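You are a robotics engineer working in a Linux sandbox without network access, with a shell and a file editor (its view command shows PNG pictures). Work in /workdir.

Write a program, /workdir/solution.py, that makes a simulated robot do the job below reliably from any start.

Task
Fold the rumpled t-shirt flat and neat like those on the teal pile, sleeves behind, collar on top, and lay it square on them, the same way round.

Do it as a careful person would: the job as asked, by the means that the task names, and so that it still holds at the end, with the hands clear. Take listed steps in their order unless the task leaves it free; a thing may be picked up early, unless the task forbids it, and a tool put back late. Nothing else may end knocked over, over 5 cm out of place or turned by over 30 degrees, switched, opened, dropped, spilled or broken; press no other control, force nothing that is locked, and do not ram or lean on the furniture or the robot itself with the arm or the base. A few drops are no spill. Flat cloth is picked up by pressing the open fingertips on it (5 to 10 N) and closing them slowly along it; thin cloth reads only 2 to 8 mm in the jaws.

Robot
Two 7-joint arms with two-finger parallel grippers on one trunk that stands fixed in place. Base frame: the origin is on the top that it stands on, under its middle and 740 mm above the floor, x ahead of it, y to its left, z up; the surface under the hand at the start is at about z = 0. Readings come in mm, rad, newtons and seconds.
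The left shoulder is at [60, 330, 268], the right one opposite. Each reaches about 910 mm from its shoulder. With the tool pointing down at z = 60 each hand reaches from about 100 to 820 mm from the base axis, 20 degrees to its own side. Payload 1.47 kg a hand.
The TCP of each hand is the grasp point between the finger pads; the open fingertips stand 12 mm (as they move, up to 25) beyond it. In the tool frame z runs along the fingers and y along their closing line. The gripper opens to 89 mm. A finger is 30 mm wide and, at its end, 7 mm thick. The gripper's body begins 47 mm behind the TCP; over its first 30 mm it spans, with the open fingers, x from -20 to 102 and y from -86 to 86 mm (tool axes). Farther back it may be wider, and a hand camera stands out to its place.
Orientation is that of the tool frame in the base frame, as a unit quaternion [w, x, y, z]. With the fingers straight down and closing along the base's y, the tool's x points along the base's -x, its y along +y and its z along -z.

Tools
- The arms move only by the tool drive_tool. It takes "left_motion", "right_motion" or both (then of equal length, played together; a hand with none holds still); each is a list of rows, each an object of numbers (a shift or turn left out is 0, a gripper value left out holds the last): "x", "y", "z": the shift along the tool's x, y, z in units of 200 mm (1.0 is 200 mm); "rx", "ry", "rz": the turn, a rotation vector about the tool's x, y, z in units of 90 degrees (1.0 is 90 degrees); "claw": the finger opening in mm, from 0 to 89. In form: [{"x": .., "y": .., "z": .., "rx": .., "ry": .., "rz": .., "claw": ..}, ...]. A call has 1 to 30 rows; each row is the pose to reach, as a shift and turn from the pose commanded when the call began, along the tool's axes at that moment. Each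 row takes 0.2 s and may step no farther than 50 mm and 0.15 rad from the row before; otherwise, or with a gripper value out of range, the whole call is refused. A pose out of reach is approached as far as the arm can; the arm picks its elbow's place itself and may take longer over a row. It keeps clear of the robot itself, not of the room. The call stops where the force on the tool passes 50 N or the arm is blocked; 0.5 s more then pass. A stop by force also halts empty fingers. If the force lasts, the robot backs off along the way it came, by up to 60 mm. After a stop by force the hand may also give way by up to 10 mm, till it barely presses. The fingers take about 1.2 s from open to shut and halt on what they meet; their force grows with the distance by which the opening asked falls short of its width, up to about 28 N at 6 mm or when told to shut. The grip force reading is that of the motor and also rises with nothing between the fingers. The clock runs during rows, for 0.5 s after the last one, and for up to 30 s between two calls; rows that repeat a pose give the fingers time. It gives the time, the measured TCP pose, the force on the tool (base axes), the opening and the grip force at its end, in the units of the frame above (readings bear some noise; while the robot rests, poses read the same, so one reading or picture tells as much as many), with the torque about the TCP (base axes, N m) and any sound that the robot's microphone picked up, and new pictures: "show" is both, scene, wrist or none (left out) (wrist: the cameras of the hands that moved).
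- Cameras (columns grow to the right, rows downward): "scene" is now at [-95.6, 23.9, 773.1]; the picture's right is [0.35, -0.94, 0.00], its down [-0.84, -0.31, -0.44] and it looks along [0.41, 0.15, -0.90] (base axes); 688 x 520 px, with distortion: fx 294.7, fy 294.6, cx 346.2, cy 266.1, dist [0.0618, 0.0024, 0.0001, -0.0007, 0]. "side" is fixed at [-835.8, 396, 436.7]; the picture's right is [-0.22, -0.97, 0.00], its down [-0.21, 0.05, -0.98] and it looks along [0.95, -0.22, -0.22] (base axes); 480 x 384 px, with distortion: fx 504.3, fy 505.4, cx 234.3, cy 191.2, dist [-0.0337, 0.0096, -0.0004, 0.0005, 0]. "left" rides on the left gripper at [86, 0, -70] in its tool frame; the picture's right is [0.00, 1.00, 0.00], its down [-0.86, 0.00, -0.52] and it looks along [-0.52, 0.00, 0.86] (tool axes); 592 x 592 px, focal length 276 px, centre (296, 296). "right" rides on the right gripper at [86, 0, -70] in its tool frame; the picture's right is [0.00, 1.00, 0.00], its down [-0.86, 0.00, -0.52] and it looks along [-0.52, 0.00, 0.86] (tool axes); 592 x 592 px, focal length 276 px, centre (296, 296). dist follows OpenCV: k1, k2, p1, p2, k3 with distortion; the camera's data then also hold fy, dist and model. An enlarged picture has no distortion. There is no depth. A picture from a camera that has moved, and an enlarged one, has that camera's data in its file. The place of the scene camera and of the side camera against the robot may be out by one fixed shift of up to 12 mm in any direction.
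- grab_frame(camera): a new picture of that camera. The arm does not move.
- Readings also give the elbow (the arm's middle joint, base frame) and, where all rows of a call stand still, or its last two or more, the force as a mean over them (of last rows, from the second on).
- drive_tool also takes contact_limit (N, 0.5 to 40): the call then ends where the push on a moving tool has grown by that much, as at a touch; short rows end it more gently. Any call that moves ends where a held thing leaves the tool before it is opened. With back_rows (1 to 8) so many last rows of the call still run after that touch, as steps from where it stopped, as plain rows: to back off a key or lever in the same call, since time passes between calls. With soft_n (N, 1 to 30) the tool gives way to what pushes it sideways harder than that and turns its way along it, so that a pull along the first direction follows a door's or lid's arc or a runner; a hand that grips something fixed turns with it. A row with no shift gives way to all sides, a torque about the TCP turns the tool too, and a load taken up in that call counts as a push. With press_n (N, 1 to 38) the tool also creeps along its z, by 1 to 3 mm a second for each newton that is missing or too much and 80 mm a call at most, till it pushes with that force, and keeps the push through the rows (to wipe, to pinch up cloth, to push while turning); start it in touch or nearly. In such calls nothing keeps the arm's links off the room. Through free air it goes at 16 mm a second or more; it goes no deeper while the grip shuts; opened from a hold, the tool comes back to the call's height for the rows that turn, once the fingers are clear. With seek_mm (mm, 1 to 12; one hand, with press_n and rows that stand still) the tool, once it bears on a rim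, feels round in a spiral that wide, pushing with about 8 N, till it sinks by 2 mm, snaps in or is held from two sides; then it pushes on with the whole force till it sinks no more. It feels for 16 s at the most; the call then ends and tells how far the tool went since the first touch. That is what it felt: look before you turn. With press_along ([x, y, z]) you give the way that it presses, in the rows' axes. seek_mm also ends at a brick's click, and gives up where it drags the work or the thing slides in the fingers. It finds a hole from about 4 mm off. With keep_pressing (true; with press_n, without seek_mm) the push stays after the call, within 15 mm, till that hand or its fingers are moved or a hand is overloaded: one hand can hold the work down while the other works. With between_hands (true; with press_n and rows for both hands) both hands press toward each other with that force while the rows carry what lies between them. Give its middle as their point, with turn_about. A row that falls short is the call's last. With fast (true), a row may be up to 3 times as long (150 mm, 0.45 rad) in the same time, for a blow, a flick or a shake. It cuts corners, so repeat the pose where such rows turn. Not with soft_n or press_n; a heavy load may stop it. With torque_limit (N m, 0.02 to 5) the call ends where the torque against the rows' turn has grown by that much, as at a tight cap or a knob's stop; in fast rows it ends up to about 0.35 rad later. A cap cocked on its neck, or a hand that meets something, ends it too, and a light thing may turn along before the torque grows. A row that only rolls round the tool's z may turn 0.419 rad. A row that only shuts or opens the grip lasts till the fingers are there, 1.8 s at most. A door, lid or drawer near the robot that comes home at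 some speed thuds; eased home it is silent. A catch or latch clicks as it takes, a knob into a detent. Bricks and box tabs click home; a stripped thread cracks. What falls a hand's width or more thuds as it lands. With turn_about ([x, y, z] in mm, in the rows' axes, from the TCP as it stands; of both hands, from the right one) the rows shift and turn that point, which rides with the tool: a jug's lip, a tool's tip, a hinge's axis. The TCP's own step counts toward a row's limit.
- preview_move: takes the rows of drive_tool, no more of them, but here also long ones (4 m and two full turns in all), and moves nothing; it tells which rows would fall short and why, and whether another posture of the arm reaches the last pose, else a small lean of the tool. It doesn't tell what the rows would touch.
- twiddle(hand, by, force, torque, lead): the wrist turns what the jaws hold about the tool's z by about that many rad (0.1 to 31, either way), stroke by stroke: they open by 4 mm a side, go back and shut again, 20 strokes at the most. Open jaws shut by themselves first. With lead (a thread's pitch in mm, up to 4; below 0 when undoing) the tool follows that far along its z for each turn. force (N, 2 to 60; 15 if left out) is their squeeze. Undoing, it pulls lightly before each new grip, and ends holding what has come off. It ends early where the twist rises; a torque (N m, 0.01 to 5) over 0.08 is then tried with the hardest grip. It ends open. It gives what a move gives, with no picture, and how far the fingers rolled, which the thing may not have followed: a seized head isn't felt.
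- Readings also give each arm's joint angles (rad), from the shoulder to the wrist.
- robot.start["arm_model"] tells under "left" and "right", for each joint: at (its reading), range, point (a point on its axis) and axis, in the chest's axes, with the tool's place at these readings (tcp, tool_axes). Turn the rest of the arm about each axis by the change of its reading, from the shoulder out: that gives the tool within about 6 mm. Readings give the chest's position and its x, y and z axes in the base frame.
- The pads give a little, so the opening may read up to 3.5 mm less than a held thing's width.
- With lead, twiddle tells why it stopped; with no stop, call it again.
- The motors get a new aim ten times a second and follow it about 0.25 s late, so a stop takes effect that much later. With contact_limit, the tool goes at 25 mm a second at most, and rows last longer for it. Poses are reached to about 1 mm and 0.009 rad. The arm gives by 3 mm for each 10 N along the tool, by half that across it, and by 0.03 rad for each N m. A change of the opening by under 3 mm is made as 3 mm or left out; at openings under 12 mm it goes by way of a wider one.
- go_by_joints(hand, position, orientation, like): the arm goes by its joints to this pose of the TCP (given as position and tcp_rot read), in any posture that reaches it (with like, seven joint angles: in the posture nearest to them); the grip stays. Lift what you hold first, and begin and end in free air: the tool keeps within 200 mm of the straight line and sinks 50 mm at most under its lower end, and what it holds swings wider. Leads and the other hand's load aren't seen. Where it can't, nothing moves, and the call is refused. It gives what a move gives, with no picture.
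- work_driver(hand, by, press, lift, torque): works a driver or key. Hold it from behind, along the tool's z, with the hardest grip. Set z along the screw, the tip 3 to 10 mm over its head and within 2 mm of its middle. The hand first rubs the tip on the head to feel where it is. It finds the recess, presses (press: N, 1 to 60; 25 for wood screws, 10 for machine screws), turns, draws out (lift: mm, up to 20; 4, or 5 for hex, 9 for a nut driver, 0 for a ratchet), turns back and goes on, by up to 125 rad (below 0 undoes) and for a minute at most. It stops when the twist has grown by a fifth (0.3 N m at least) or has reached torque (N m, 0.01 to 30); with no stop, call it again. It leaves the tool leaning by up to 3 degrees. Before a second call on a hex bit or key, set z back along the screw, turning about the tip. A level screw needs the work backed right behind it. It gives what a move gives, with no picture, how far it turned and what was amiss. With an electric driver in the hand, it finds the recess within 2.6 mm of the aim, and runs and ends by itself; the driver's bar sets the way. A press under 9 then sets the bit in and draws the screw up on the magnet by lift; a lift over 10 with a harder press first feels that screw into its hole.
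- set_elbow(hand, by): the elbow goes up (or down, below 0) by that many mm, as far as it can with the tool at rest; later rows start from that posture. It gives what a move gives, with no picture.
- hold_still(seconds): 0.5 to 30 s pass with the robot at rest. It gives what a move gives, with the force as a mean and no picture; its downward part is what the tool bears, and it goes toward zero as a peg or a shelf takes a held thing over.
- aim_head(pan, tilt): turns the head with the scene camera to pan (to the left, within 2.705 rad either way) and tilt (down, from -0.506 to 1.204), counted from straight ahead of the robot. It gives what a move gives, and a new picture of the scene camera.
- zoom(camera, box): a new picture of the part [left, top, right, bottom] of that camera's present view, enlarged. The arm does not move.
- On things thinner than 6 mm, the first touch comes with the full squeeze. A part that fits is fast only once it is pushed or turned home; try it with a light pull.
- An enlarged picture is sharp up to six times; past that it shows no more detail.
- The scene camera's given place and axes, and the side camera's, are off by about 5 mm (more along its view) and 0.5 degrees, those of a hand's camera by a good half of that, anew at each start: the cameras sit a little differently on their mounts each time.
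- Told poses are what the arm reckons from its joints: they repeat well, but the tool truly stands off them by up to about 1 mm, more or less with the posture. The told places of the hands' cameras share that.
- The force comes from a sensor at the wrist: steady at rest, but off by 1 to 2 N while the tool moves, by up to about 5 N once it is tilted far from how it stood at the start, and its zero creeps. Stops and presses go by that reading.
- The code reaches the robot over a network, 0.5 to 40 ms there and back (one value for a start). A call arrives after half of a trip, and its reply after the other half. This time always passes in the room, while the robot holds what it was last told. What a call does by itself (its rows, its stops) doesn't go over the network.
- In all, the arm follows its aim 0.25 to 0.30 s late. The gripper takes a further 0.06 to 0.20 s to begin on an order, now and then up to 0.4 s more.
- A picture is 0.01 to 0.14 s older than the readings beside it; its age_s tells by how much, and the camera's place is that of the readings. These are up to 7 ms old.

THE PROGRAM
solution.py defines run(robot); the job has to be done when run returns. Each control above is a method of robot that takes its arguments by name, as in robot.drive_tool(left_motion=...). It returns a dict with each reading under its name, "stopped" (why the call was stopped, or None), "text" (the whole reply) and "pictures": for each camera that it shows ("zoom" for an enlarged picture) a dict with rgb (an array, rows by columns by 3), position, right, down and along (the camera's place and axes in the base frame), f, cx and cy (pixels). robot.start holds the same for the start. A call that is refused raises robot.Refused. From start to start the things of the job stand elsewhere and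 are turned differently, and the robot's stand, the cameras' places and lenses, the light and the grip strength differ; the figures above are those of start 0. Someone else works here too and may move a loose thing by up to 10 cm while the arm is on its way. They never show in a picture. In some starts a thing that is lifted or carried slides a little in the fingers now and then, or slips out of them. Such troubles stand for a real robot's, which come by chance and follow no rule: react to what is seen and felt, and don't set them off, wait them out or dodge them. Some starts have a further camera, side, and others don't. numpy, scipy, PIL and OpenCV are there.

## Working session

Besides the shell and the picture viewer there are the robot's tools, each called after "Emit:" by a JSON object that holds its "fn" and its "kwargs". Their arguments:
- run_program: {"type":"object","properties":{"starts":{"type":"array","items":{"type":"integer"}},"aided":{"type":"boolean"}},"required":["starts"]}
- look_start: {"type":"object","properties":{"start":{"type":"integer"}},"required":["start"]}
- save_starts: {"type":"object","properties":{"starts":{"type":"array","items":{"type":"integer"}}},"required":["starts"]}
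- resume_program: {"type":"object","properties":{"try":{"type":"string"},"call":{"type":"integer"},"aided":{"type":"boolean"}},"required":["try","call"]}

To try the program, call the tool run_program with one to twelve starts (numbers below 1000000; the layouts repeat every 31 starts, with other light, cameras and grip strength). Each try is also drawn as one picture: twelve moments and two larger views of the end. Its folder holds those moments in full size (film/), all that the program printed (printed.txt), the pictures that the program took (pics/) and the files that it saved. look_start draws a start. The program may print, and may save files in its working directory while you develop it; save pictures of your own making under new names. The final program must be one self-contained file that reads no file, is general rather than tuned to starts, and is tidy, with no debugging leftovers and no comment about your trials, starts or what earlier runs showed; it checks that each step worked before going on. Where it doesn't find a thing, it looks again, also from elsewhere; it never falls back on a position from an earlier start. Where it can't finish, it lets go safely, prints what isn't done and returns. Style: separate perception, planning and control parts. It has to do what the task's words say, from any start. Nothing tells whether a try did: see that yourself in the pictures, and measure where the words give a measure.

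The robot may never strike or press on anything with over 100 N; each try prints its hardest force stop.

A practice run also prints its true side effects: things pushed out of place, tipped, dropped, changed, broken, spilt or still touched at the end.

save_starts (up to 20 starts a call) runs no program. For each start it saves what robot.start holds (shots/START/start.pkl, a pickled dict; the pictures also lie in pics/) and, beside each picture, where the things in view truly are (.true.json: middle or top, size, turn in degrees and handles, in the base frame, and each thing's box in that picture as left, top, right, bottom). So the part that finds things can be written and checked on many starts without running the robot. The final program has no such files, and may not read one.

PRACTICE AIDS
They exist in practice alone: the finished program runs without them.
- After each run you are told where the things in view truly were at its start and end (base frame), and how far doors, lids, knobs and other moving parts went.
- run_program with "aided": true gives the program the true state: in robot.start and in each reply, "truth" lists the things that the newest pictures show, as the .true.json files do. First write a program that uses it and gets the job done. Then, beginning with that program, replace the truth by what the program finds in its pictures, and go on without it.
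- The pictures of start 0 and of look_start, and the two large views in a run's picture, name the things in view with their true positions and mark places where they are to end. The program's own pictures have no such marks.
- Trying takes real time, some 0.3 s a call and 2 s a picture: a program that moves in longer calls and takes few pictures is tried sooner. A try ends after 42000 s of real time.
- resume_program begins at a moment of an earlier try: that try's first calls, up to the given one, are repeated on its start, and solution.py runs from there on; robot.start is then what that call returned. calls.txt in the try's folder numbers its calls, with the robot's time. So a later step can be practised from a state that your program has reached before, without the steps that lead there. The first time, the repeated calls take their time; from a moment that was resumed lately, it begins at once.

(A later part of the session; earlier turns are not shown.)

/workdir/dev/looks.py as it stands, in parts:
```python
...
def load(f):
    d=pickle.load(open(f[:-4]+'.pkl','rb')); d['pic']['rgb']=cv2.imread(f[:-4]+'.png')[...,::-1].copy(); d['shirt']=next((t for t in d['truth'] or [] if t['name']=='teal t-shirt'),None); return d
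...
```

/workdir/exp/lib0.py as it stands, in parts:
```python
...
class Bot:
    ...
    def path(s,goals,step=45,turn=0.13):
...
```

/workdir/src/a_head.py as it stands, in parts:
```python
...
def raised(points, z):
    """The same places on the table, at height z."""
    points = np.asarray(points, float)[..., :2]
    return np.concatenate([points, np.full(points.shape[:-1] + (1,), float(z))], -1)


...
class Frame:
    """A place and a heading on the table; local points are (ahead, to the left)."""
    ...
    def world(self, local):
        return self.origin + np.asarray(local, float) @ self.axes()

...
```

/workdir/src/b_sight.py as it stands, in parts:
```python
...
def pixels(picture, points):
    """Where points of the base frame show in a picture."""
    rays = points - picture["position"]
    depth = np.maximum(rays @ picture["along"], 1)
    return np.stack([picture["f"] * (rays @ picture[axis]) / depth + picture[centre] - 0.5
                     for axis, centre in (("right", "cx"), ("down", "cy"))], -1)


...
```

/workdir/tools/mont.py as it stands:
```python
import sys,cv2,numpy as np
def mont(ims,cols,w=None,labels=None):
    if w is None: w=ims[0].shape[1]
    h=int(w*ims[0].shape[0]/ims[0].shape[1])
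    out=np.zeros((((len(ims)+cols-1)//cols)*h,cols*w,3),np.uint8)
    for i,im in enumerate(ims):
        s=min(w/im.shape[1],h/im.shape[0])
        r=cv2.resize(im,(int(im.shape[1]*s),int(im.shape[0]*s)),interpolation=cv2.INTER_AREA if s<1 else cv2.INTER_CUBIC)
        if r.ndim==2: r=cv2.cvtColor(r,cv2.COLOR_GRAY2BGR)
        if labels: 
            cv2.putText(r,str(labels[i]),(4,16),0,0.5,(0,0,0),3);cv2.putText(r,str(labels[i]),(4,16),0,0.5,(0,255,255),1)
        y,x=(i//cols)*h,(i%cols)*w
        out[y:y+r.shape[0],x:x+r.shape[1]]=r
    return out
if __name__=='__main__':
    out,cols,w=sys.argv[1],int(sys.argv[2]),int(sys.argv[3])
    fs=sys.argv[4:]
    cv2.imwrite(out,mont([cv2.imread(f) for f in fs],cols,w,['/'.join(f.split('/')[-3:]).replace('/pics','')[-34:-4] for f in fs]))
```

View /workdir/view/a.png

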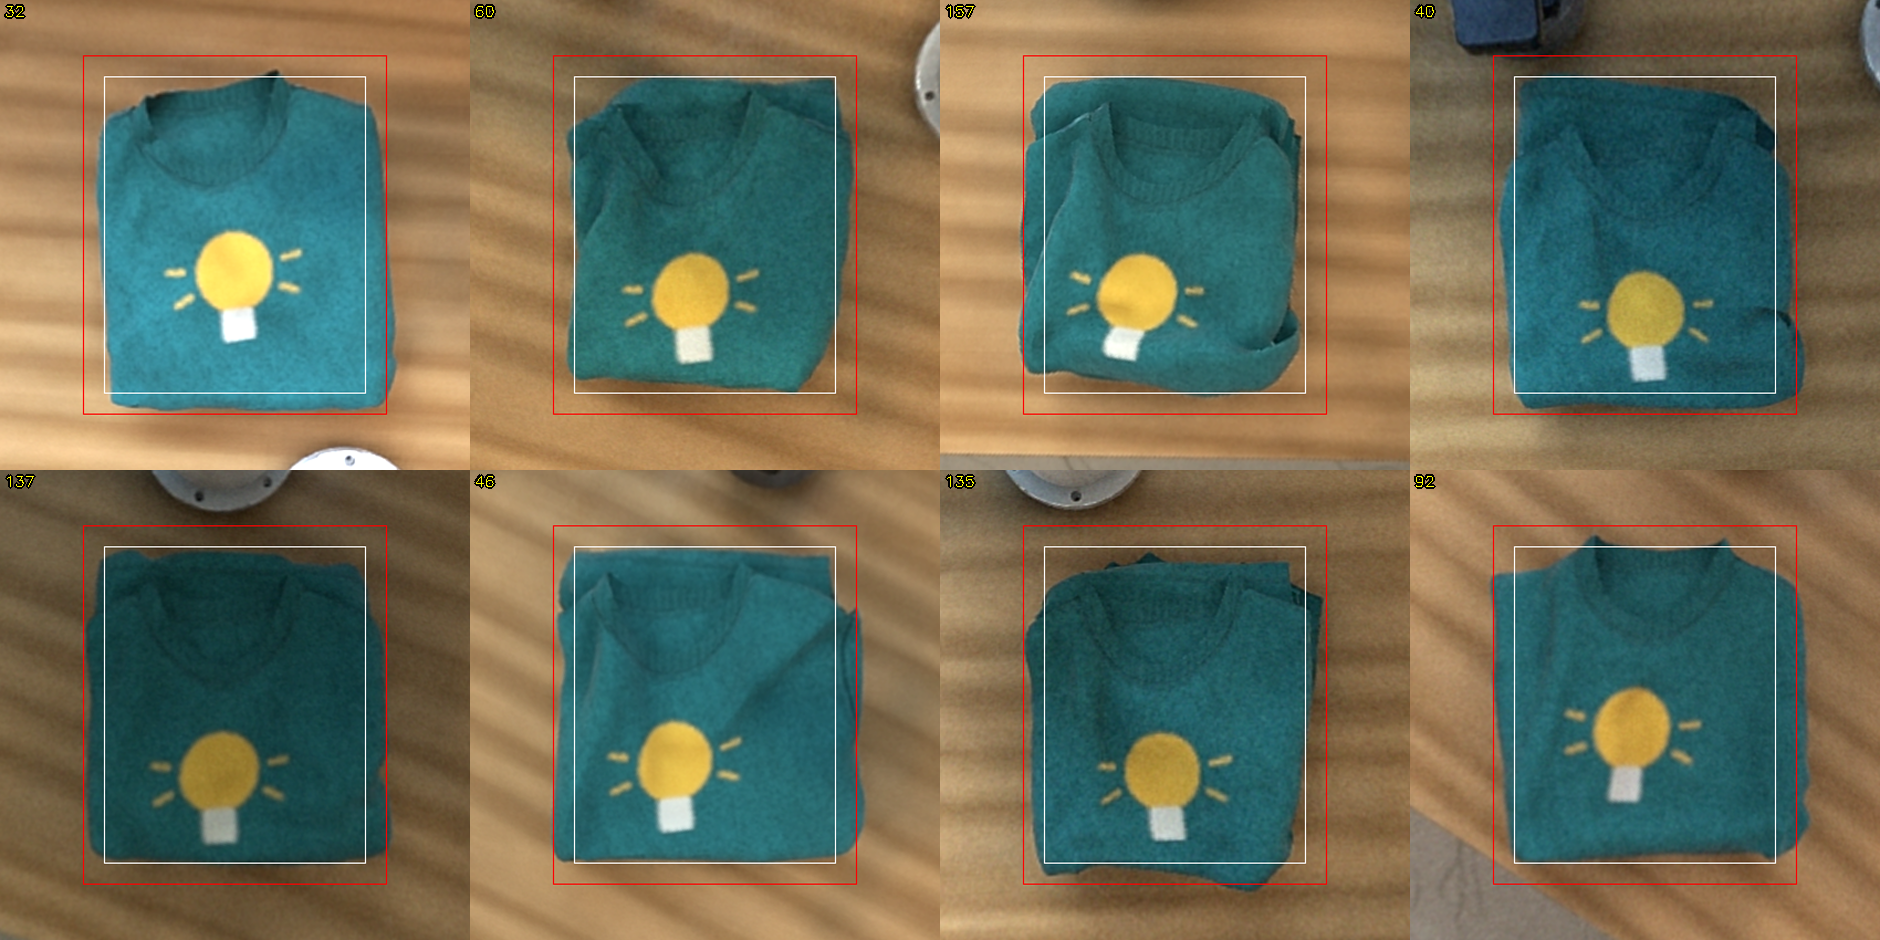

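```bash
cd /workdir; for s in 32 92 60 157 40 137 46 135; do echo "== $s"; grep -B6 -A12 "ERRAND halve" runs/013_start$s/log.txt | grep "truth\|print_in\|fold_line\|ERRAND\|pinched\|fitted\|PACK" | head -7 | sed 's/np.float64//g; s/array//g; s/F=\[[^]]*\]//g; s/\.0\b//g; s/  */ /g; s/^\[[^]]*\]//' | cut -c1-200; done
```

```text
== 32
 truth {'own_corners': [[507, 26, 2], [418, 295, 7], [153, 278, 16], [273, -111, 4]], 'neck': [221, 64, 8], 'top_z': 35}
 print_in [143, 6]
 fold_line ([293, 106], 200)
 ERRAND halve 1 ('left', 'right') pinch [293. 106. 0.] 110 245 landing [274. -9. 265.] [380. 175. 12.] 150 {'left': 1, 'right': 1}
 pinched l: [250. 223. 8.] z=[-0.15 0.38 -0.91] o=4.1 r: [337. -8. 2.] z=[ 0.01 -0. -1. ] o=3.7 
 fitted [274. -9. 265.] [380. 175. 12.] 150 264
 truth {'own_corners': [[425, -41, 2], [183, 136, 2], [174, 179, 1], [505, 7, 1]], 'neck': [287, -10, 2], 'top_z': 34}
== 92
 truth {'own_corners': [[422, -102, 1], [510, 131, -44], [250, 179, 1], [189, -139, 12]], 'neck': [229, 82, 10], 'top_z': 44}
 print_in [134, -20]
 fold_line ([320, 32], 174)
 ERRAND halve 1 ('left', 'right') pinch [320. 32. 0.] 84 245 landing [218. 10. 265.] [430. 10. 12.] 90 {'left': 1, 'right': 1}
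 pinched l: [335. 153. 3.] z=[ 0. -0.01 -1. ] o=3.6 r: [308. -90. 2.] z=[ 0. -0. -1.] o=3.6 
 fitted [218. 10. 265.] [430. 10. 12.] 90 264
 truth {'own_corners': [[285, -161, 5], [246, 131, 2], [385, 186, 1], [310, -166, 9]], 'neck': [229, 35, 2], 'top_z': 48}
== 60
 truth {'own_corners': [[131, -64, 18], [137, -317, 13], [489, -362, 15], [389, -47, 1]], 'neck': [525, -204, -29], 'top_z': 28}
 print_in [157, 10]
 fold_line ([342, -208], 0)
 ERRAND halve -1 ('left', 'right') pinch [ 342. -208. 0.] 90 245 landing [ 386. -225. 265.] [280. -41. 12.] 30 {'left': 0, 'right': 0}
 pinched l: [342. -88. 2.] z=[-0. -0. -1.] o=3.6 r: [ 345. -331. 2.] z=[-0. 0. -1.] o=4 
 fitted [ 386. -264. 265.] [280. -80. 12.] 30 270
 truth {'own_corners': [[463, -143, 2], [238, -297, 2], [205, -277, 22], [445, -39, 1]], 'neck': [366, -223, 16], 'top_z': 30}
== 157
 truth {'own_corners': [[190, 147, 28], [173, -136, 11], [485, -121, 28], [455, 137, 18]], 'neck': [512, 14, -37], 'top_z': 41}
 print_in [163, 4]
 fold_line ([364, 13], 4)
 ERRAND halve -1 ('left', 'right') pinch [364. 13. 0.] 94 245 landing [409. -89. 265.] [259. 61. 12.] 45 {'left': 0, 'right': 0}
 pinched l: [359. 133. 4.] z=[ 0.01 -0. -1. ] o=3.5 r: [ 374. -108. 4.] z=[ 0.01 0. -1. ] o=4.5 
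 fitted [409. -89. 265.] [259. 61. 12.] 45 271
 truth {'own_corners': [[501, 39, 6], [281, -146, 7], [218, -125, 21], [427, 87, 13]], 'neck': [363, -68, 6], 'top_z': 37}
== 40
 truth {'own_corners': [[176, -95, 25], [178, -391, 18], [432, -453, 6], [460, -65, 1]], 'neck': [508, -266, -45], 'top_z': 32}
 print_in [161, 2]
 fold_line ([364, -260], -3)
 ERRAND halve -1 ('left', 'right') pinch [ 364. -260. 0.] 87 245 landing [ 386. -283. 265.] [ 280. -100. 12.] 30 {'left': 0, 'right': 0}
 pinched l: [ 371. -139. 2.] z=[-0. 0. -1.] o=4.8 r: [ 359. -382. 2.] z=[ 0. -0. -1.] o=3.6 
 fitted [ 386. -283. 265.] [ 280. -100. 12.] 30 270
 truth {'own_corners': [[506, -196, -1], [253, -326, 2], [154, -248, 1], [485, -83, 3]], 'neck': [370, -245, 8], 'top_z': 37}
== 137
 truth {'own_corners': [[177, 155, 27], [171, -143, 17], [447, -228, 1], [416, 158, 1]], 'neck': [515, -17, -45], 'top_z': 32}
 print_in [146, -11]
 fold_line ([360, -3], 3)
 ERRAND halve -1 ('left', 'right') pinch [360. -3. 0.] 93 245 landing [409. 89. 265.] [259. -61. 12.] 135 {'left': 1, 'right': 1}
 pinched l: [356. 118. 3.] z=[ 0. -0.01 -1. ] o=4 r: [ 367. -124. 3.] z=[ 0. 0. -1.] o=3.3 
 fitted [409. 89. 265.] [259. -61. 12.] 135 269
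 truth {'own_corners': [[277, 177, 6], [468, -21, 2], [430, -152, 1], [173, 142, 1]], 'neck': [388, 57, 7], 'top_z': 37}
== 46
 truth {'own_corners': [[196, -163, 24], [160, -458, 15], [449, -549, 12], [422, -145, 1]], 'neck': [524, -333, -30], 'top_z': 29}
 print_in [151, 7]
 fold_line ([343, -318], -3)
 ERRAND halve -1 ('left', 'right') pinch [ 343. -318. 0.] 87 245 landing [ 442. -285. 265.] [ 230. -285. 12.] 90 {'left': 0, 'right': 0}
 pinched l: [ 352. -198. 3.] z=[ 0. -0.01 -1. ] o=4.1 r: [ 339. -442. 2.] z=[ 0.01 -0.01 -1. ] o=4.1 
 fitted [ 442. -285. 265.] [ 230. -285. 12.] 90 269
 truth {'own_corners': [[382, -143, 2], [394, -428, 2], [309, -460, 1], [293, -105, 2]], 'neck': [404, -285, 13], 'top_z': 29}
== 135
 truth {'own_corners': [[165, 175, 13], [171, -121, 19], [457, -193, 1], [468, 189, 1]], 'neck': [514, -39, -46], 'top_z': 32}
 print_in [165, -0]
 fold_line ([364, -9], -7)
 ERRAND halve -1 ('left', 'right') pinch [364. -9. 0.] 83 245 landing [409. 89. 265.] [259. -61. 12.] 135 {'left': 1, 'right': 1}
 pinched l: [380. 110. 3.] z=[ 0.01 -0. -1. ] o=3.7 r: [ 352. -129. 2.] z=[ 0.01 0. -1. ] o=3.9 
 fitted [409. 89. 265.] [259. -61. 12.] 135 270
 truth {'own_corners': [[283, 168, 3], [482, -34, 2], [499, -131, 7], [179, 115, 1]], 'neck': [380, 67, 7], 'top_z': 33}
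```

View /workdir/view/b.png

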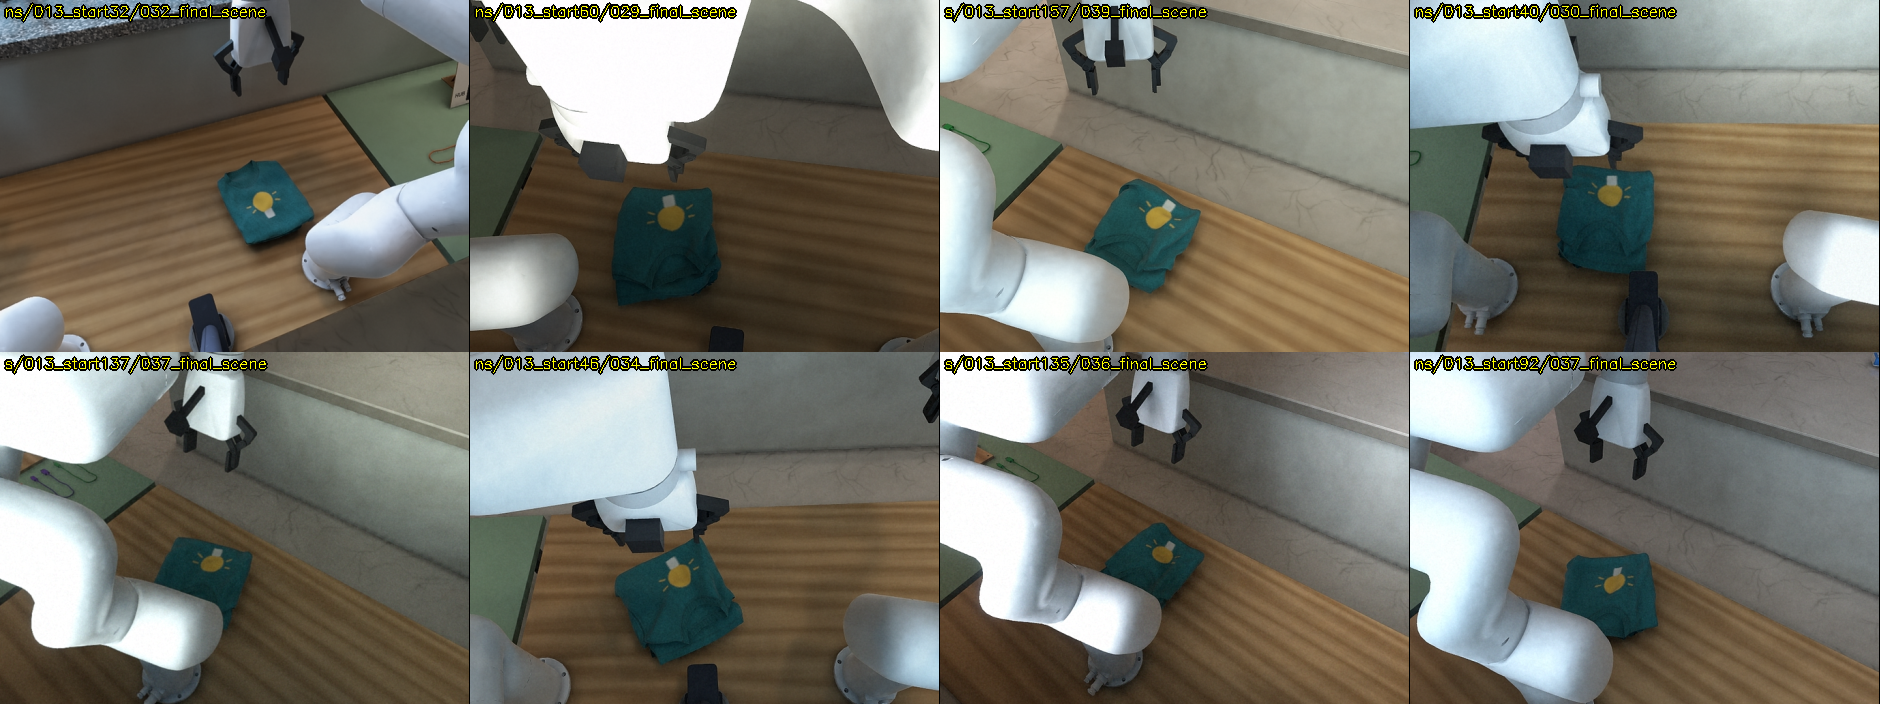

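```bash
cd /workdir; cat dev/states.py dev/looks.py; python - <<'EOF'
import sys; sys.path.insert(0,'/workdir/dev'); from final import *
import re
ims=[];lab=[]
for s in (32,92,60,157,40,137,46,135):
    F=f'/workdir/runs/013_start{s}'; L=open(F+'/log.txt').read().split('\n'); pic=None; got=[]
    for l in L:
        m=re.search(r'picture (\d+)',l)
        if m: pic=int(m.group(1))
        m=re.search(r'fold_line \(\[(.*?), (.*?)\], (.*?)\)',l) or re.search(r'PACK \(\[(.*?), (.*?)\], (.*?)\)',l)
        if m: got.append((pic,[float(m.group(1)),float(m.group(2))],float(m.group(3))))
        if 'STACKED' in l: break
    for pic,c,h in (got[0],got[-1]):
        d=load(F+'/%03d_look.png'%pic); Fr=Frame(np.array(c),h); half=260;mm=1.1; g=Fr.world(half-np.moveaxis(np.indices((int(2*half/mm),)*2),0,-1)*mm)
        im=cv2.remap(d['pic']['rgb'][...,::-1],pixels(d['pic'],raised(g,4)).astype(np.float32),None,cv2.INTER_CUBIC); im=np.clip(im*1.35,0,255).astype(np.uint8)
        P=lambda a,b:(int((half-b)/mm),int((half-a)/mm))
        if (pic,c,h)==got[0]:
            for b in(122,-122): cv2.circle(im,P(0,b),4,(0,0,255),-1)
        else:
            for a in (40,-94):
                for b in(92,-92): cv2.circle(im,P(a,b),4,(0,0,255),-1)
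        ims.append(im); lab.append(str(s))
cv2.imwrite('/workdir/view/a.png',mont(ims,4,470,lab))
EOF
```

```text
"""All shirt states seen in runs, as (name, after, Shirt, truth, picture record)."""
import sys; sys.path.insert(0,'/workdir/dev'); from looks import *
def states(run,starts=None,only=None):
    for folder in sorted(glob.glob(f'/workdir/runs/{run}_start*'),key=lambda f:int(f.split('start')[1])):
        s=int(folder.split('start')[1])
        if starts and s not in starts: continue
        fs=sorted(glob.glob(folder+'/[0-9]*.png')); last='start'
        ns=[int(x) for x in open(folder+'/states.txt')] if os.path.exists(folder+'/states.txt') else None
        for f,g in zip(fs,fs[1:]+['']):
            if 'look' in f and (int(os.path.basename(f)[:3]) in ns if ns else 'look' not in g):
                d=load(f); last=d.get('last',last).replace(' ','')
                if only and last not in only: continue
                if d['pile']:
                    sh=Shirt.find([d['pic']],np.ones(GRID.shape[:2],bool),Frame(*d['pile']))
                    if sh:
                        if not d['shirt']: d['shirt']=dict(centre=[*sh.middle,0],own_corners=[],neck=[0,0,0])
                        yield f"{s}/{os.path.basename(f)[:3]}",last,sh,d['shirt'],d
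            elif 'scene' in f: last=os.path.basename(f)[4:].split('_')[0]
def mark(im,d,pts,col,half=(230,300),mm=2,r=5):
    c=np.array(d['shirt']['centre'][:2])
    for p in np.atleast_2d(pts):
        q=(c+half-p[:2])/mm; cv2.circle(im,(int(q[1]),int(q[0])),r,col,1 if r>2 else -1)
if __name__=='__main__':
    run=sys.argv[1]; rows=[]
    for s in map(int,sys.argv[2:]):
        ims=[];lab=[]
        for n,last,sh,t,d in states(run,[s]):
            if last=='start': continue
            im=topdown(d); ims.append(im); lab.append(n+' '+last)
        for k in range(0,len(ims),8):
            part=ims[k:k+8]; rows.append(mont(part+[0*ims[0]]*(8-len(part)),8,250,lab[k:k+8]+['']*(8-len(part))))
    cv2.imwrite('/workdir/view/a.png',np.vstack(rows))
"""looks.py out cols run starts... : top-down maps of every look that preceded an errand"""
import sys,glob,pickle,os,re; os.environ['OMP_NUM_THREADS']='1'; sys.path[:0]=['/workdir/tools']
exec(''.join(open(f).read() for f in sorted(glob.glob('/workdir/src/[ab]*.py'))))
from mont import mont
def load(f):
    d=pickle.load(open(f[:-4]+'.pkl','rb')); d['pic']['rgb']=cv2.imread(f[:-4]+'.png')[...,::-1].copy(); d['shirt']=next((t for t in d['truth'] or [] if t['name']=='teal t-shirt'),None); return d
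def topdown(d,c=None,half=(230,300),mm=2,z=4,marks=True):
    t=d['shirt']; c=np.array(t['centre'][:2]) if c is None else c
    g=c-np.moveaxis(np.indices((int(2*half[0]/mm),int(2*half[1]/mm))),0,-1)*mm+half
    im=cv2.remap(d['pic']['rgb'][...,::-1],pixels(d['pic'],raised(g,z)).astype(np.float32),None,cv2.INTER_LINEAR)
    if t and marks:
        for p,col in zip(t['own_corners']+[t['neck']],[(255,255,255)]*2+[(0,160,255)]*2+[(0,0,255)]):
            q=(c+half-p[:2])/mm; cv2.circle(im,(int(q[1]),int(q[0])),3,col,-1 if p[2]<6 else 1)
    return im
if __name__=='__main__':
    out,cols,run=sys.argv[1:4]; ims=[];lab=[]
    for s in sys.argv[4:]:
        fs=sorted(glob.glob(f'/workdir/runs/{run}_start{s}/[0-9]*.png')); last='start'
        for f,g in zip(fs,fs[1:]+['']):
            if 'look' in f and 'look' not in g:
                d=load(f)
                if d['shirt']: ims.append(topdown(d)); lab.append(f"{s}/{os.path.basename(f)[:3]} {last}")
            elif 'scene' in f: last=os.path.basename(f)[4:].split('_')[0]
    cv2.imwrite(out,mont(ims,int(cols),ims[0].shape[1],lab))
```

View /workdir/view/a.png

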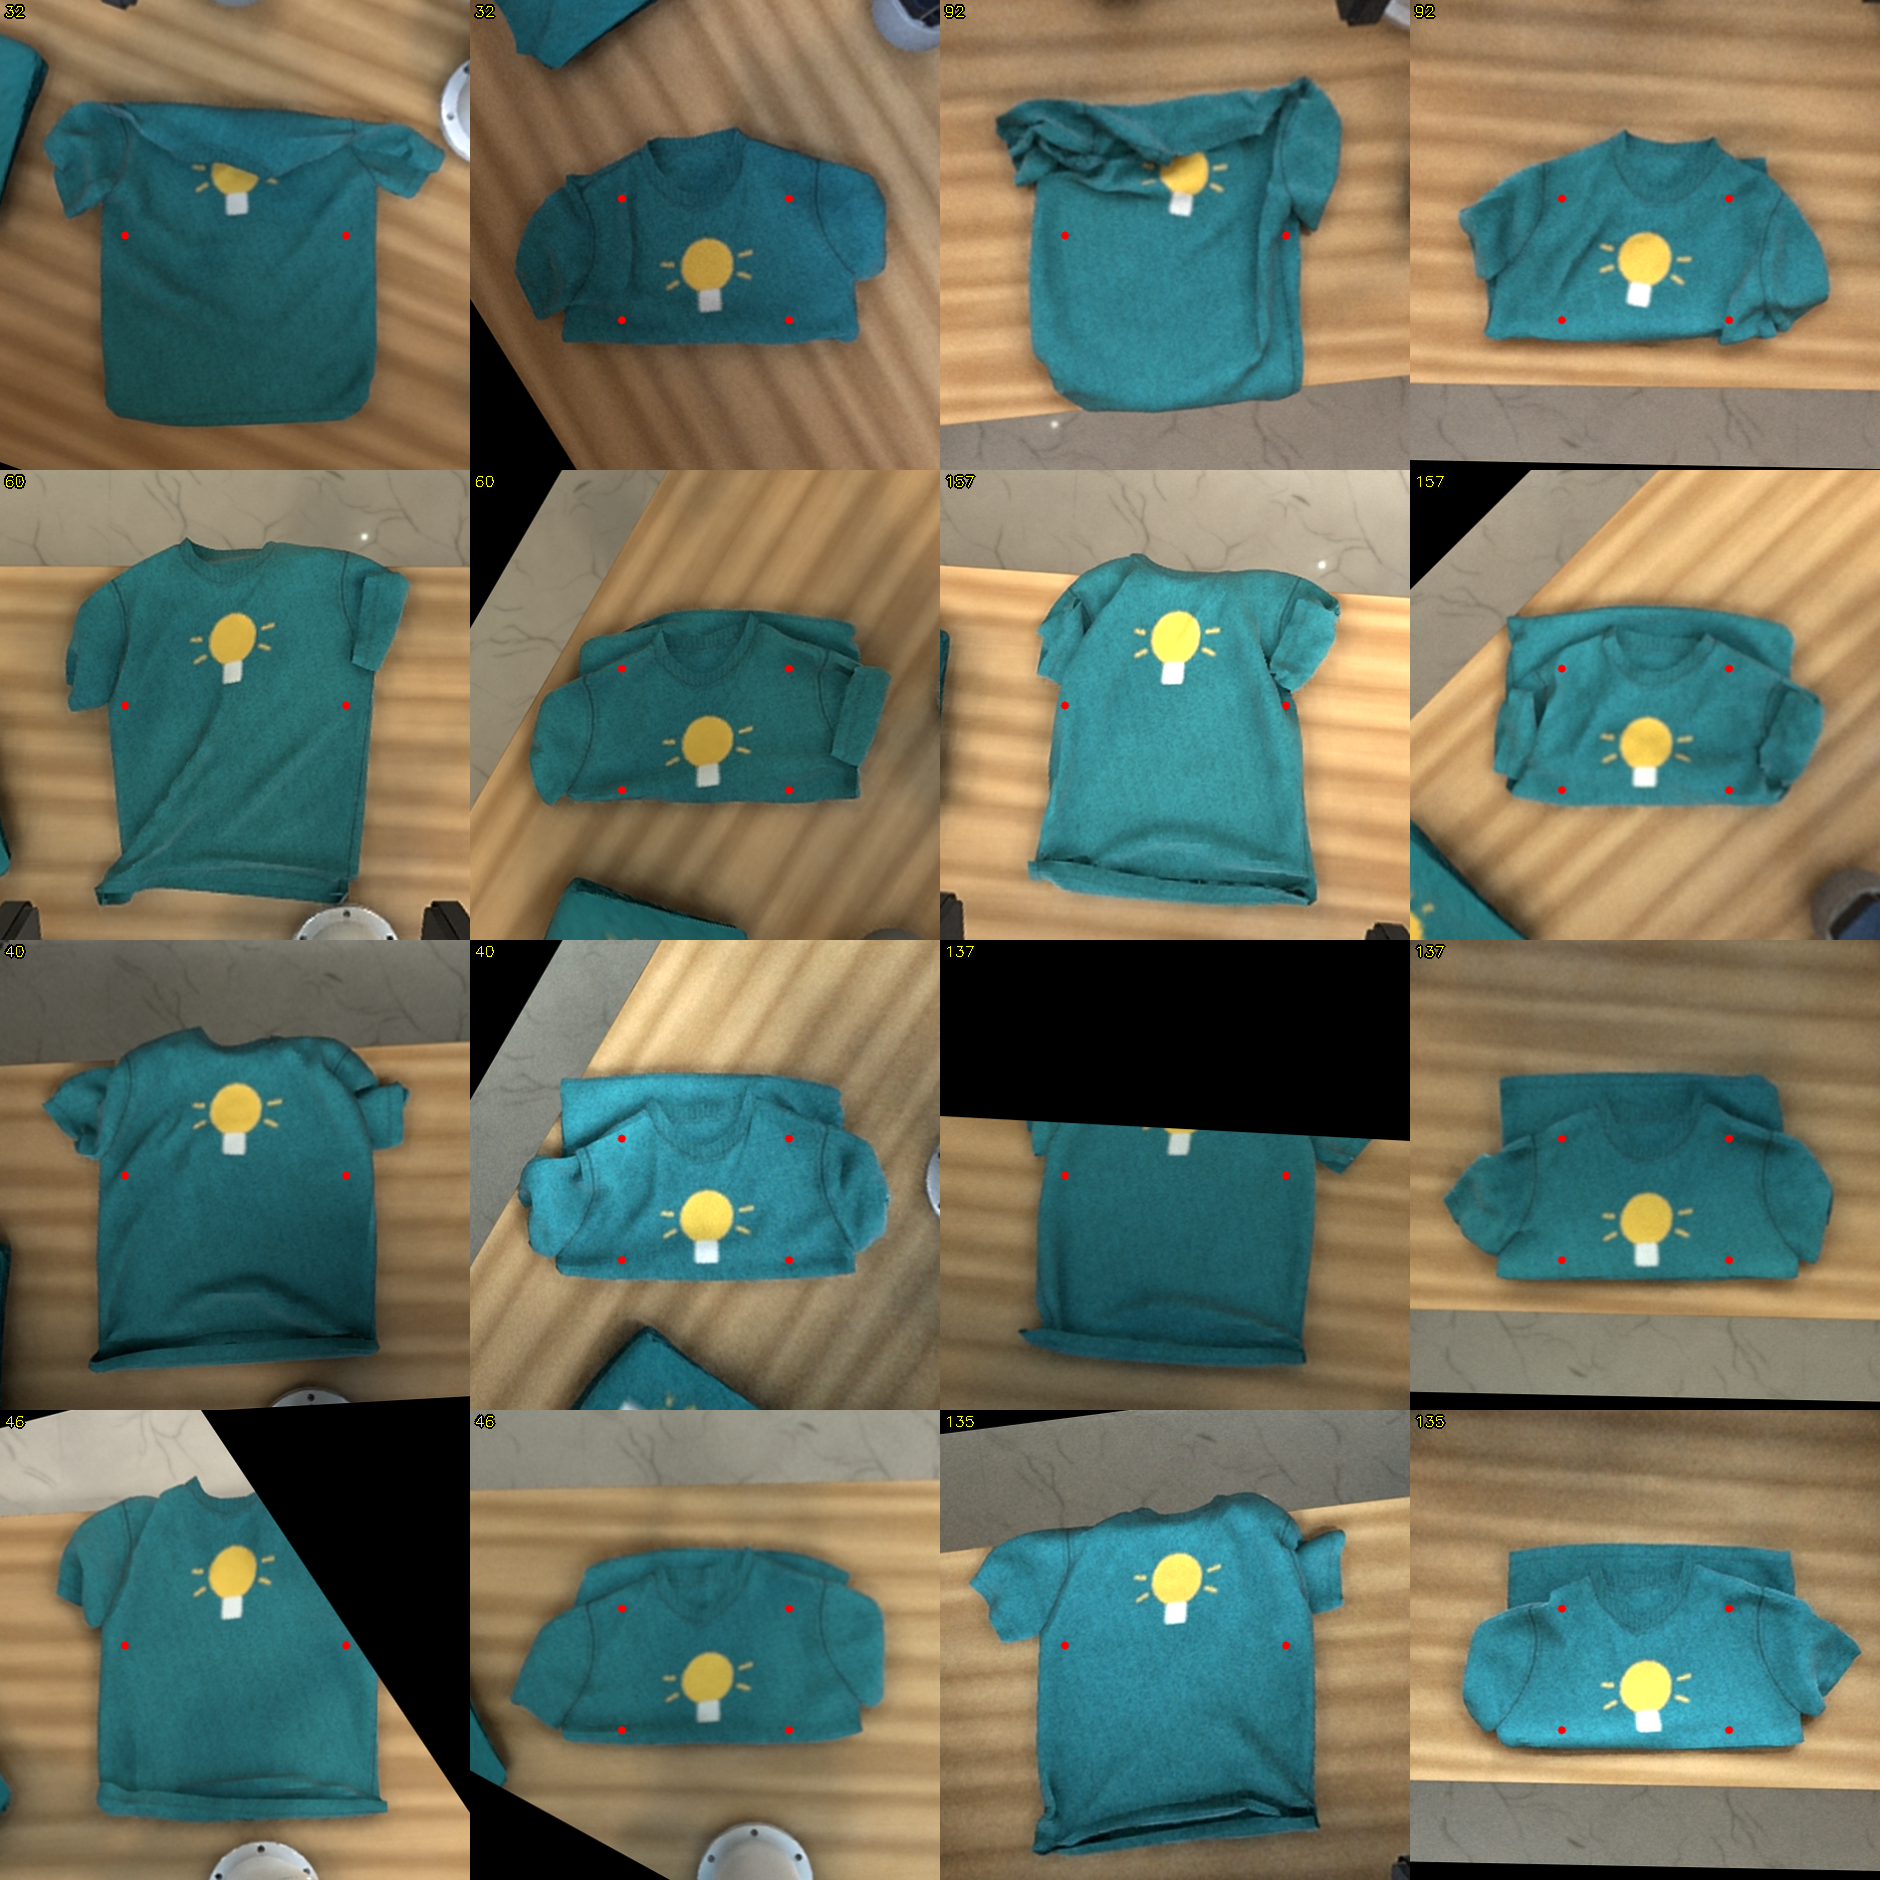

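```bash
cd /workdir; grep -h STACKED runs/013_start*/log.txt | grep -o "top_z': [0-9.]*\|lies_open': [0-9.]*" | tr '\n' ' '; python dev/states.py 013 62 50 56
```

```text
top_z': 85.0 lies_open': 0.28 top_z': 80.0 lies_open': 0.32 top_z': 103.0 lies_open': 0.28 top_z': 74.0 lies_open': 0.33 top_z': 87.0 lies_open': 0.31 top_z': 82.0 lies_open': 0.33 top_z': 84.0 lies_open': 0.29 top_z': 76.0 lies_open': 0.33 
```

View /workdir/view/a.png

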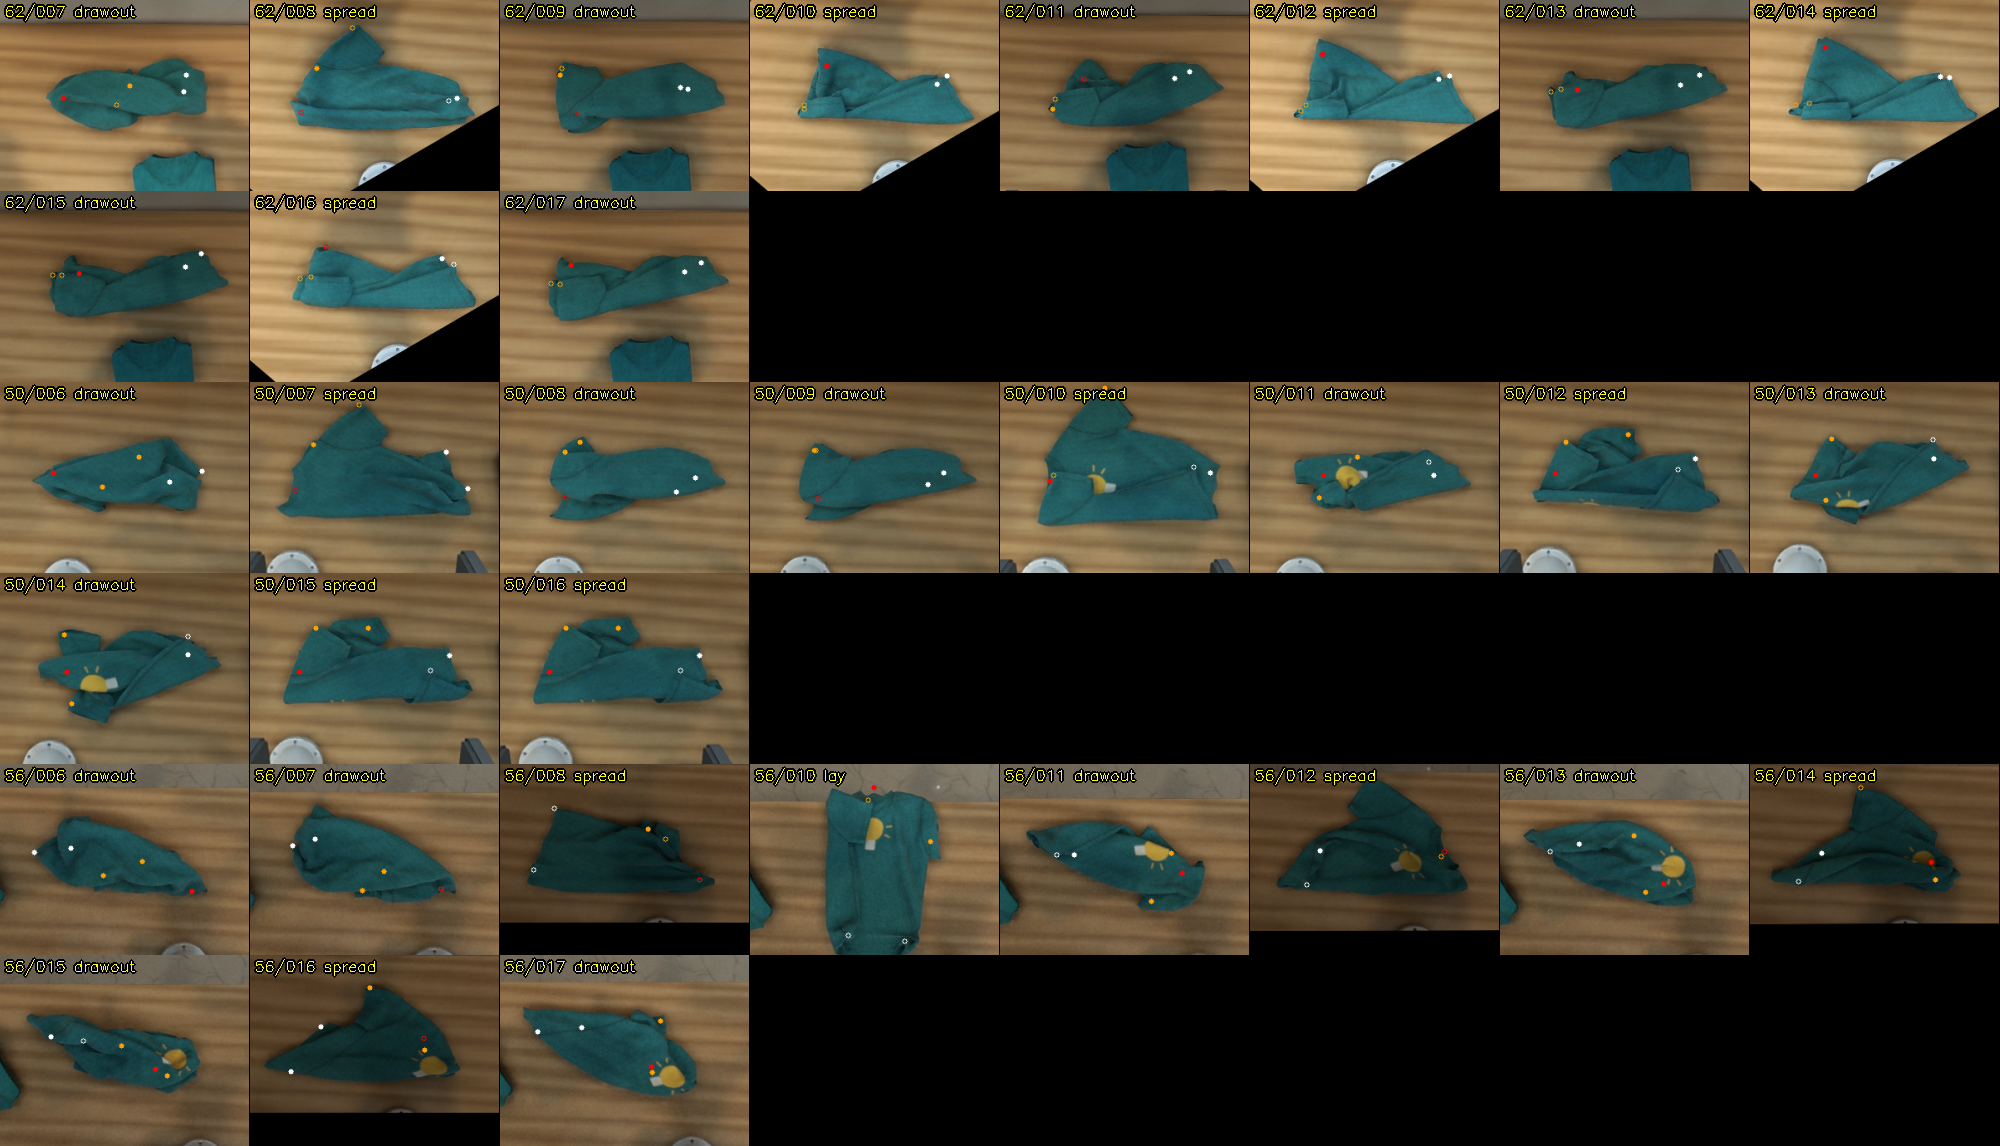

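```bash
cd /workdir; for s in 32 92 60 157 40 137 46 135; do echo "== $s"; sed -n '/ERRAND stack/,$p' runs/013_start$s/log.txt | grep "pinched\|held\|STACKED" | sed 's/np.float64//g; s/array//g; s/\.0\b//g; s/  */ /g; s/STACKED.*/STACKED/; s/F=\[[^]]*\]//g; s/\/[0-9]*\/#[0-9]*//' | awk '/STACKED/{c++; next} c==0 || (c==1 && n++<2)' | cut -c1-150 | awk '/pinched/ || NR>0' | grep -v "held.* 4[0-9][0-9]\.\]" ; done | head -120
```

```text
== 32
[335s] pinched l: [459. 114. 9.] z=[-0.21 -0.34 -0.92] o=5.5  r: [393. 8. 7.] z=[ 0.11 0.18 -0.98] o=6.7 
[352s] held l: [ 195. -182. 397.] z=[ 0.22 -0.25 -0.94] o=4.4  r: [ 328. -176. 397.] z=[-0.4 -0.02 -0.91] o=5.9 
[356s] held l: [ 204. -360. 226.] z=[ 0.03 -0.5 -0.87] o=4.4  r: [ 337. -354. 225.] z=[-0.4 -0.26 -0.88] o=5.9 
[358s] held l: [ 198. -254. 148.] z=[ 0.01 -0.26 -0.97] o=4.4  r: [ 332. -248. 146.] z=[-0.38 -0.47 -0.79] o=5.9 
[360s] held l: [ 193. -155. 56.] z=[ 0.21 -0.24 -0.95] o=4.4  r: [ 327. -149. 56.] z=[-0.18 -0.7 -0.69] o=5.2 
[441s] pinched l: [ 153. -150. -1.] z=[-0. 0. -1.] o=0  r: [ 380. -399. 385.] z=[-0. 0. -1.] o=88.8 
== 92
[313s] pinched l: [428. -80. 6.] z=[-0.2 -0.01 -0.98] o=6.5  r: [300. -80. 7.] z=[ 0.21 0.01 -0.98] o=4.3 
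[320s] held l: [428. -80. 6.] z=[-0.2 -0.01 -0.98] o=6.5  r: [303. -77. 6.] z=[ 0.21 0.01 -0.98] o=6.5 
[322s] pinched l: [428. -80. 6.] z=[-0.2 -0.01 -0.98] o=6.5  r: [303. -77. 6.] z=[ 0.21 0.01 -0.98] o=6.5 
[330s] held l: [430. 405. 396.] z=[-0. 0. -1.] o=5.9  r: [319. 331. 397.] z=[-0.09 0.52 -0.85] o=5.9 
[335s] held l: [332. 554. 225.] z=[-0.14 0.21 -0.97] o=5.6  r: [221. 481. 225.] z=[-0.39 0.59 -0.71] o=5.9 
[337s] held l: [391. 465. 146.] z=[-0.31 0.1 -0.95] o=5.6  r: [278. 392. 146.] z=[-0.1 0.52 -0.85] o=5.9 
[339s] held l: [445. 383. 56.] z=[-0.32 0.1 -0.94] o=5.9  r: [333. 310. 58.] z=[ 0.04 0.33 -0.94] o=5.9 
[415s] pinched l: [379. 400. 385.] z=[ 0. -0. -1.] o=88.7  r: [307. 334. 51.] z=[ 0.17 0.12 -0.98] o=8.5 
[419s] held l: [379. 400. 385.] z=[ 0. -0. -1.] o=88.7  r: [401. 247. 545.] z=[ 0.05 0.69 -0.72] o=7.2 
== 60
[266s] pinched l: [363. -32. 5.] z=[ 0.1 -0.18 -0.98] o=6.5  r: [ 429. -140. 11.] z=[-0.19 0.36 -0.91] o=6.8 
[291s] held l: [342. 102. 397.] z=[-0.14 -0.29 -0.95] o=5.2  r: [211. 70. 397.] z=[ 0.08 0.52 -0.85] o=6 
[295s] held l: [297. 278. 226.] z=[-0.45 0.14 -0.88] o=5.2  r: [168. 244. 224.] z=[-0.12 0.48 -0.87] o=6 
[297s] held l: [325. 173. 146.] z=[-0.32 0.42 -0.85] o=5.2  r: [194. 141. 146.] z=[ 0.2 0.05 -0.98] o=5.5 
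[299s] held l: [348. 76. 55.] z=[-0.37 0.62 -0.69] o=5.2  r: [218. 44. 56.] z=[ 0.14 0.29 -0.94] o=5.5 
== 157
[365s] pinched l: [326. 133. 3.] z=[ 0.15 -0.15 -0.98] o=4.5  r: [415. 43. 9.] z=[-0.29 0.29 -0.91] o=5.1 
[373s] held l: [329. 129. 3.] z=[ 0.14 -0.15 -0.98] o=4.8  r: [415. 43. 9.] z=[-0.29 0.29 -0.91] o=5.1 
[374s] pinched l: [329. 130. 3.] z=[ 0.15 -0.15 -0.98] o=4.8  r: [415. 42. 10.] z=[-0.29 0.29 -0.91] o=5.1 
[385s] held l: [331. 128. 4.] z=[ 0.14 -0.15 -0.98] o=6.1  r: [415. 42. 10.] z=[-0.29 0.29 -0.91] o=5.1 
[385s] pinched l: [331. 128. 4.] z=[ 0.14 -0.15 -0.98] o=6.1  r: [415. 42. 10.] z=[-0.29 0.29 -0.91] o=5.1 
[394s] held l: [408. 289. 398.] z=[-0.2 -0.26 -0.95] o=4.8  r: [274. 287. 397.] z=[ 0.2 0.49 -0.85] o=4.8 
[397s] held l: [405. 468. 225.] z=[-0.21 -0. -0.98] o=4.8  r: [271. 466. 225.] z=[ 0.2 0.49 -0.85] o=4.8 
[400s] held l: [407. 362. 146.] z=[-0.41 0.23 -0.88] o=4.8  r: [274. 361. 146.] z=[ 0.2 0.26 -0.94] o=4.5 
[402s] held l: [409. 263. 56.] z=[-0.21 0.69 -0.69] o=4.5  r: [275. 260. 58.] z=[ 0.21 0.26 -0.94] o=4.8 
[488s] pinched l: [380. 401. 385.] z=[ 0. 0. -1.] o=89  r: [260. 296. 50.] z=[-0. 0.01 -1. ] o=6.4 
[498s] held l: [380. 401. 385.] z=[ 0. 0. -1.] o=89  r: [ 329. -338. 550.] z=[-0. 0. -1.] o=4.8 
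== 40
[250s] pinched l: [367. -55. 7.] z=[ 0.11 -0.19 -0.98] o=6.8  r: [ 430. -162. 9.] z=[-0.2 0.35 -0.91] o=6.1 
[277s] held l: [295. 19. 398.] z=[-0.38 0.27 -0.88] o=5.1  r: [161. 32. 398.] z=[ 0.2 -0.02 -0.98] o=4.8 
[280s] held l: [311. 197. 224.] z=[-0.36 0.49 -0.79] o=5.1  r: [178. 209. 224.] z=[ 0.23 0.23 -0.95] o=4.8 
[282s] held l: [302. 91. 146.] z=[-0.16 0.51 -0.85] o=5.1  r: [168. 104. 145.] z=[ 0.21 -0.01 -0.98] o=4.8 
[284s] held l: [293. -8. 56.] z=[-0.14 0.71 -0.69] o=5.1  r: [159. 5. 57.] z=[ 0.23 0.23 -0.95] o=4.8 
[363s] pinched l: [380. 400. 385.] z=[-0. -0. -1.] o=88.7  r: [148. 41. 48.] z=[ 0. 0. -1.] o=7.2 
[367s] held l: [380. 400. 385.] z=[ 0. -0. -1.] o=88.7  r: [ 427. -259. 547.] z=[-0. -0. -1.] o=6.5 
== 137
[363s] pinched l: [439. -89. 6.] z=[-0.2 -0.01 -0.98] o=5.9  r: [311. -87. 9.] z=[ 0.41 0.02 -0.91] o=5.9 
[374s] held l: [368. 382. 397.] z=[-0.12 -0.31 -0.94] o=5.6  r: [242. 342. 397.] z=[ 0.04 0.53 -0.85] o=5 
[377s] held l: [315. 553. 225.] z=[-0.12 -0.3 -0.95] o=5.6  r: [187. 511. 226.] z=[-0.22 0.68 -0.71] o=5 
[381s] held l: [346. 452. 146.] z=[-0.39 -0.13 -0.91] o=5.6  r: [219. 412. 145.] z=[-0.22 0.67 -0.71] o=5 
[384s] held l: [378. 356. 57.] z=[-0.46 0.1 -0.88] o=5.6  r: [250. 315. 57.] z=[-0.22 0.67 -0.71] o=5 
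[469s] pinched l: [380. 400. 385.] z=[ 0. 0. -1.] o=88.8  r: [225. 347. 48.] z=[ 0. 0.01 -1. ] o=7.6 
[476s] held l: [380. 400. 385.] z=[ 0. 0. -1.] o=88.8  r: [ 330. -280. 544.] z=[-0.01 -0. -1. ] o=5.9 
== 46
[267s] pinched l: [ 228. -194. 5.] z=[ 0.21 -0. -0.98] o=4.4  r: [ 354. -193. 9.] z=[-0.41 0.01 -0.91] o=6.5 
[274s] held l: [ 229. -198. 4.] z=[ 0.21 -0.01 -0.98] o=6.8  r: [ 354. -193. 9.] z=[-0.41 0.01 -0.91] o=6.5 
[275s] pinched l: [ 229. -198. 4.] z=[ 0.21 -0.01 -0.98] o=6.8  r: [ 354. -193. 9.] z=[-0.41 0.01 -0.91] o=6.5 
[286s] held l: [342. 36. 397.] z=[-0.08 -0.32 -0.94] o=6.5  r: [221. -20. 397.] z=[-0.55 0.68 -0.49] o=5.3 
[295s] held l: [267. 198. 225.] z=[-0.47 0.04 -0.88] o=6  r: [145. 140. 226.] z=[-0.37 0.78 -0.5 ] o=5.3 
[297s] held l: [311. 101. 146.] z=[-0.37 -0.16 -0.92] o=6  r: [189. 45. 145.] z=[-0.3 0.64 -0.7 ] o=5.3 
[299s] held l: [355. 11. 57.] z=[-0.47 0.04 -0.88] o=6.5  r: [233. -46. 57.] z=[-0.3 0.64 -0.7 ] o=5.3 
[383s] pinched l: [380. 400. 385.] z=[-0. 0. -1.] o=88.4  r: [205. -21. 48.] z=[-0. 0. -1.] o=4.8 
[387s] held l: [380. 400. 385.] z=[-0. 0. -1.] o=88.4  r: [424. -50. 546.] z=[ 0.24 -0.09 -0.97] o=4.8 
== 135
[387s] pinched l: [438. -90. 7.] z=[-0.2 -0.01 -0.98] o=6  r: [309. -88. 6.] z=[ 0.21 0.01 -0.98] o=6.9 
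[396s] held l: [376. 334. 397.] z=[-0.22 -0.24 -0.95] o=5.3  r: [242. 342. 398.] z=[ 0.03 0.5 -0.86] o=6.4 
[399s] held l: [387. 512. 226.] z=[-0.22 -0.24 -0.95] o=5.3  r: [256. 520. 228.] z=[-0.16 0.71 -0.69] o=6 
[401s] held l: [380. 406. 145.] z=[-0.42 -0.21 -0.88] o=5.3  r: [247. 414. 144.] z=[-0.37 0.48 -0.79] o=6 
[404s] held l: [375. 306. 57.] z=[-0.39 0.26 -0.89] o=5.3  r: [241. 315. 57.] z=[-0.18 0.5 -0.84] o=6.4 
[482s] pinched l: [379. 401. 384.] z=[ 0. 0. -1.] o=88.8  r: [222. 353. 51.] z=[-0.2 0.02 -0.98] o=5.5 
[492s] held l: [379. 401. 384.] z=[ 0. 0. -1.] o=88.8  r: [ 311. -300. 550.] z=[-0.01 -0. -1. ] o=4.8 
```

```bash
cd /workdir; python tools/mont.py view/b.png 6 330 $(for s in 60 157 46 40 137; do ls runs/013_start$s/*stack_scene.png | head -6; done)
```

```text
(no output)
```

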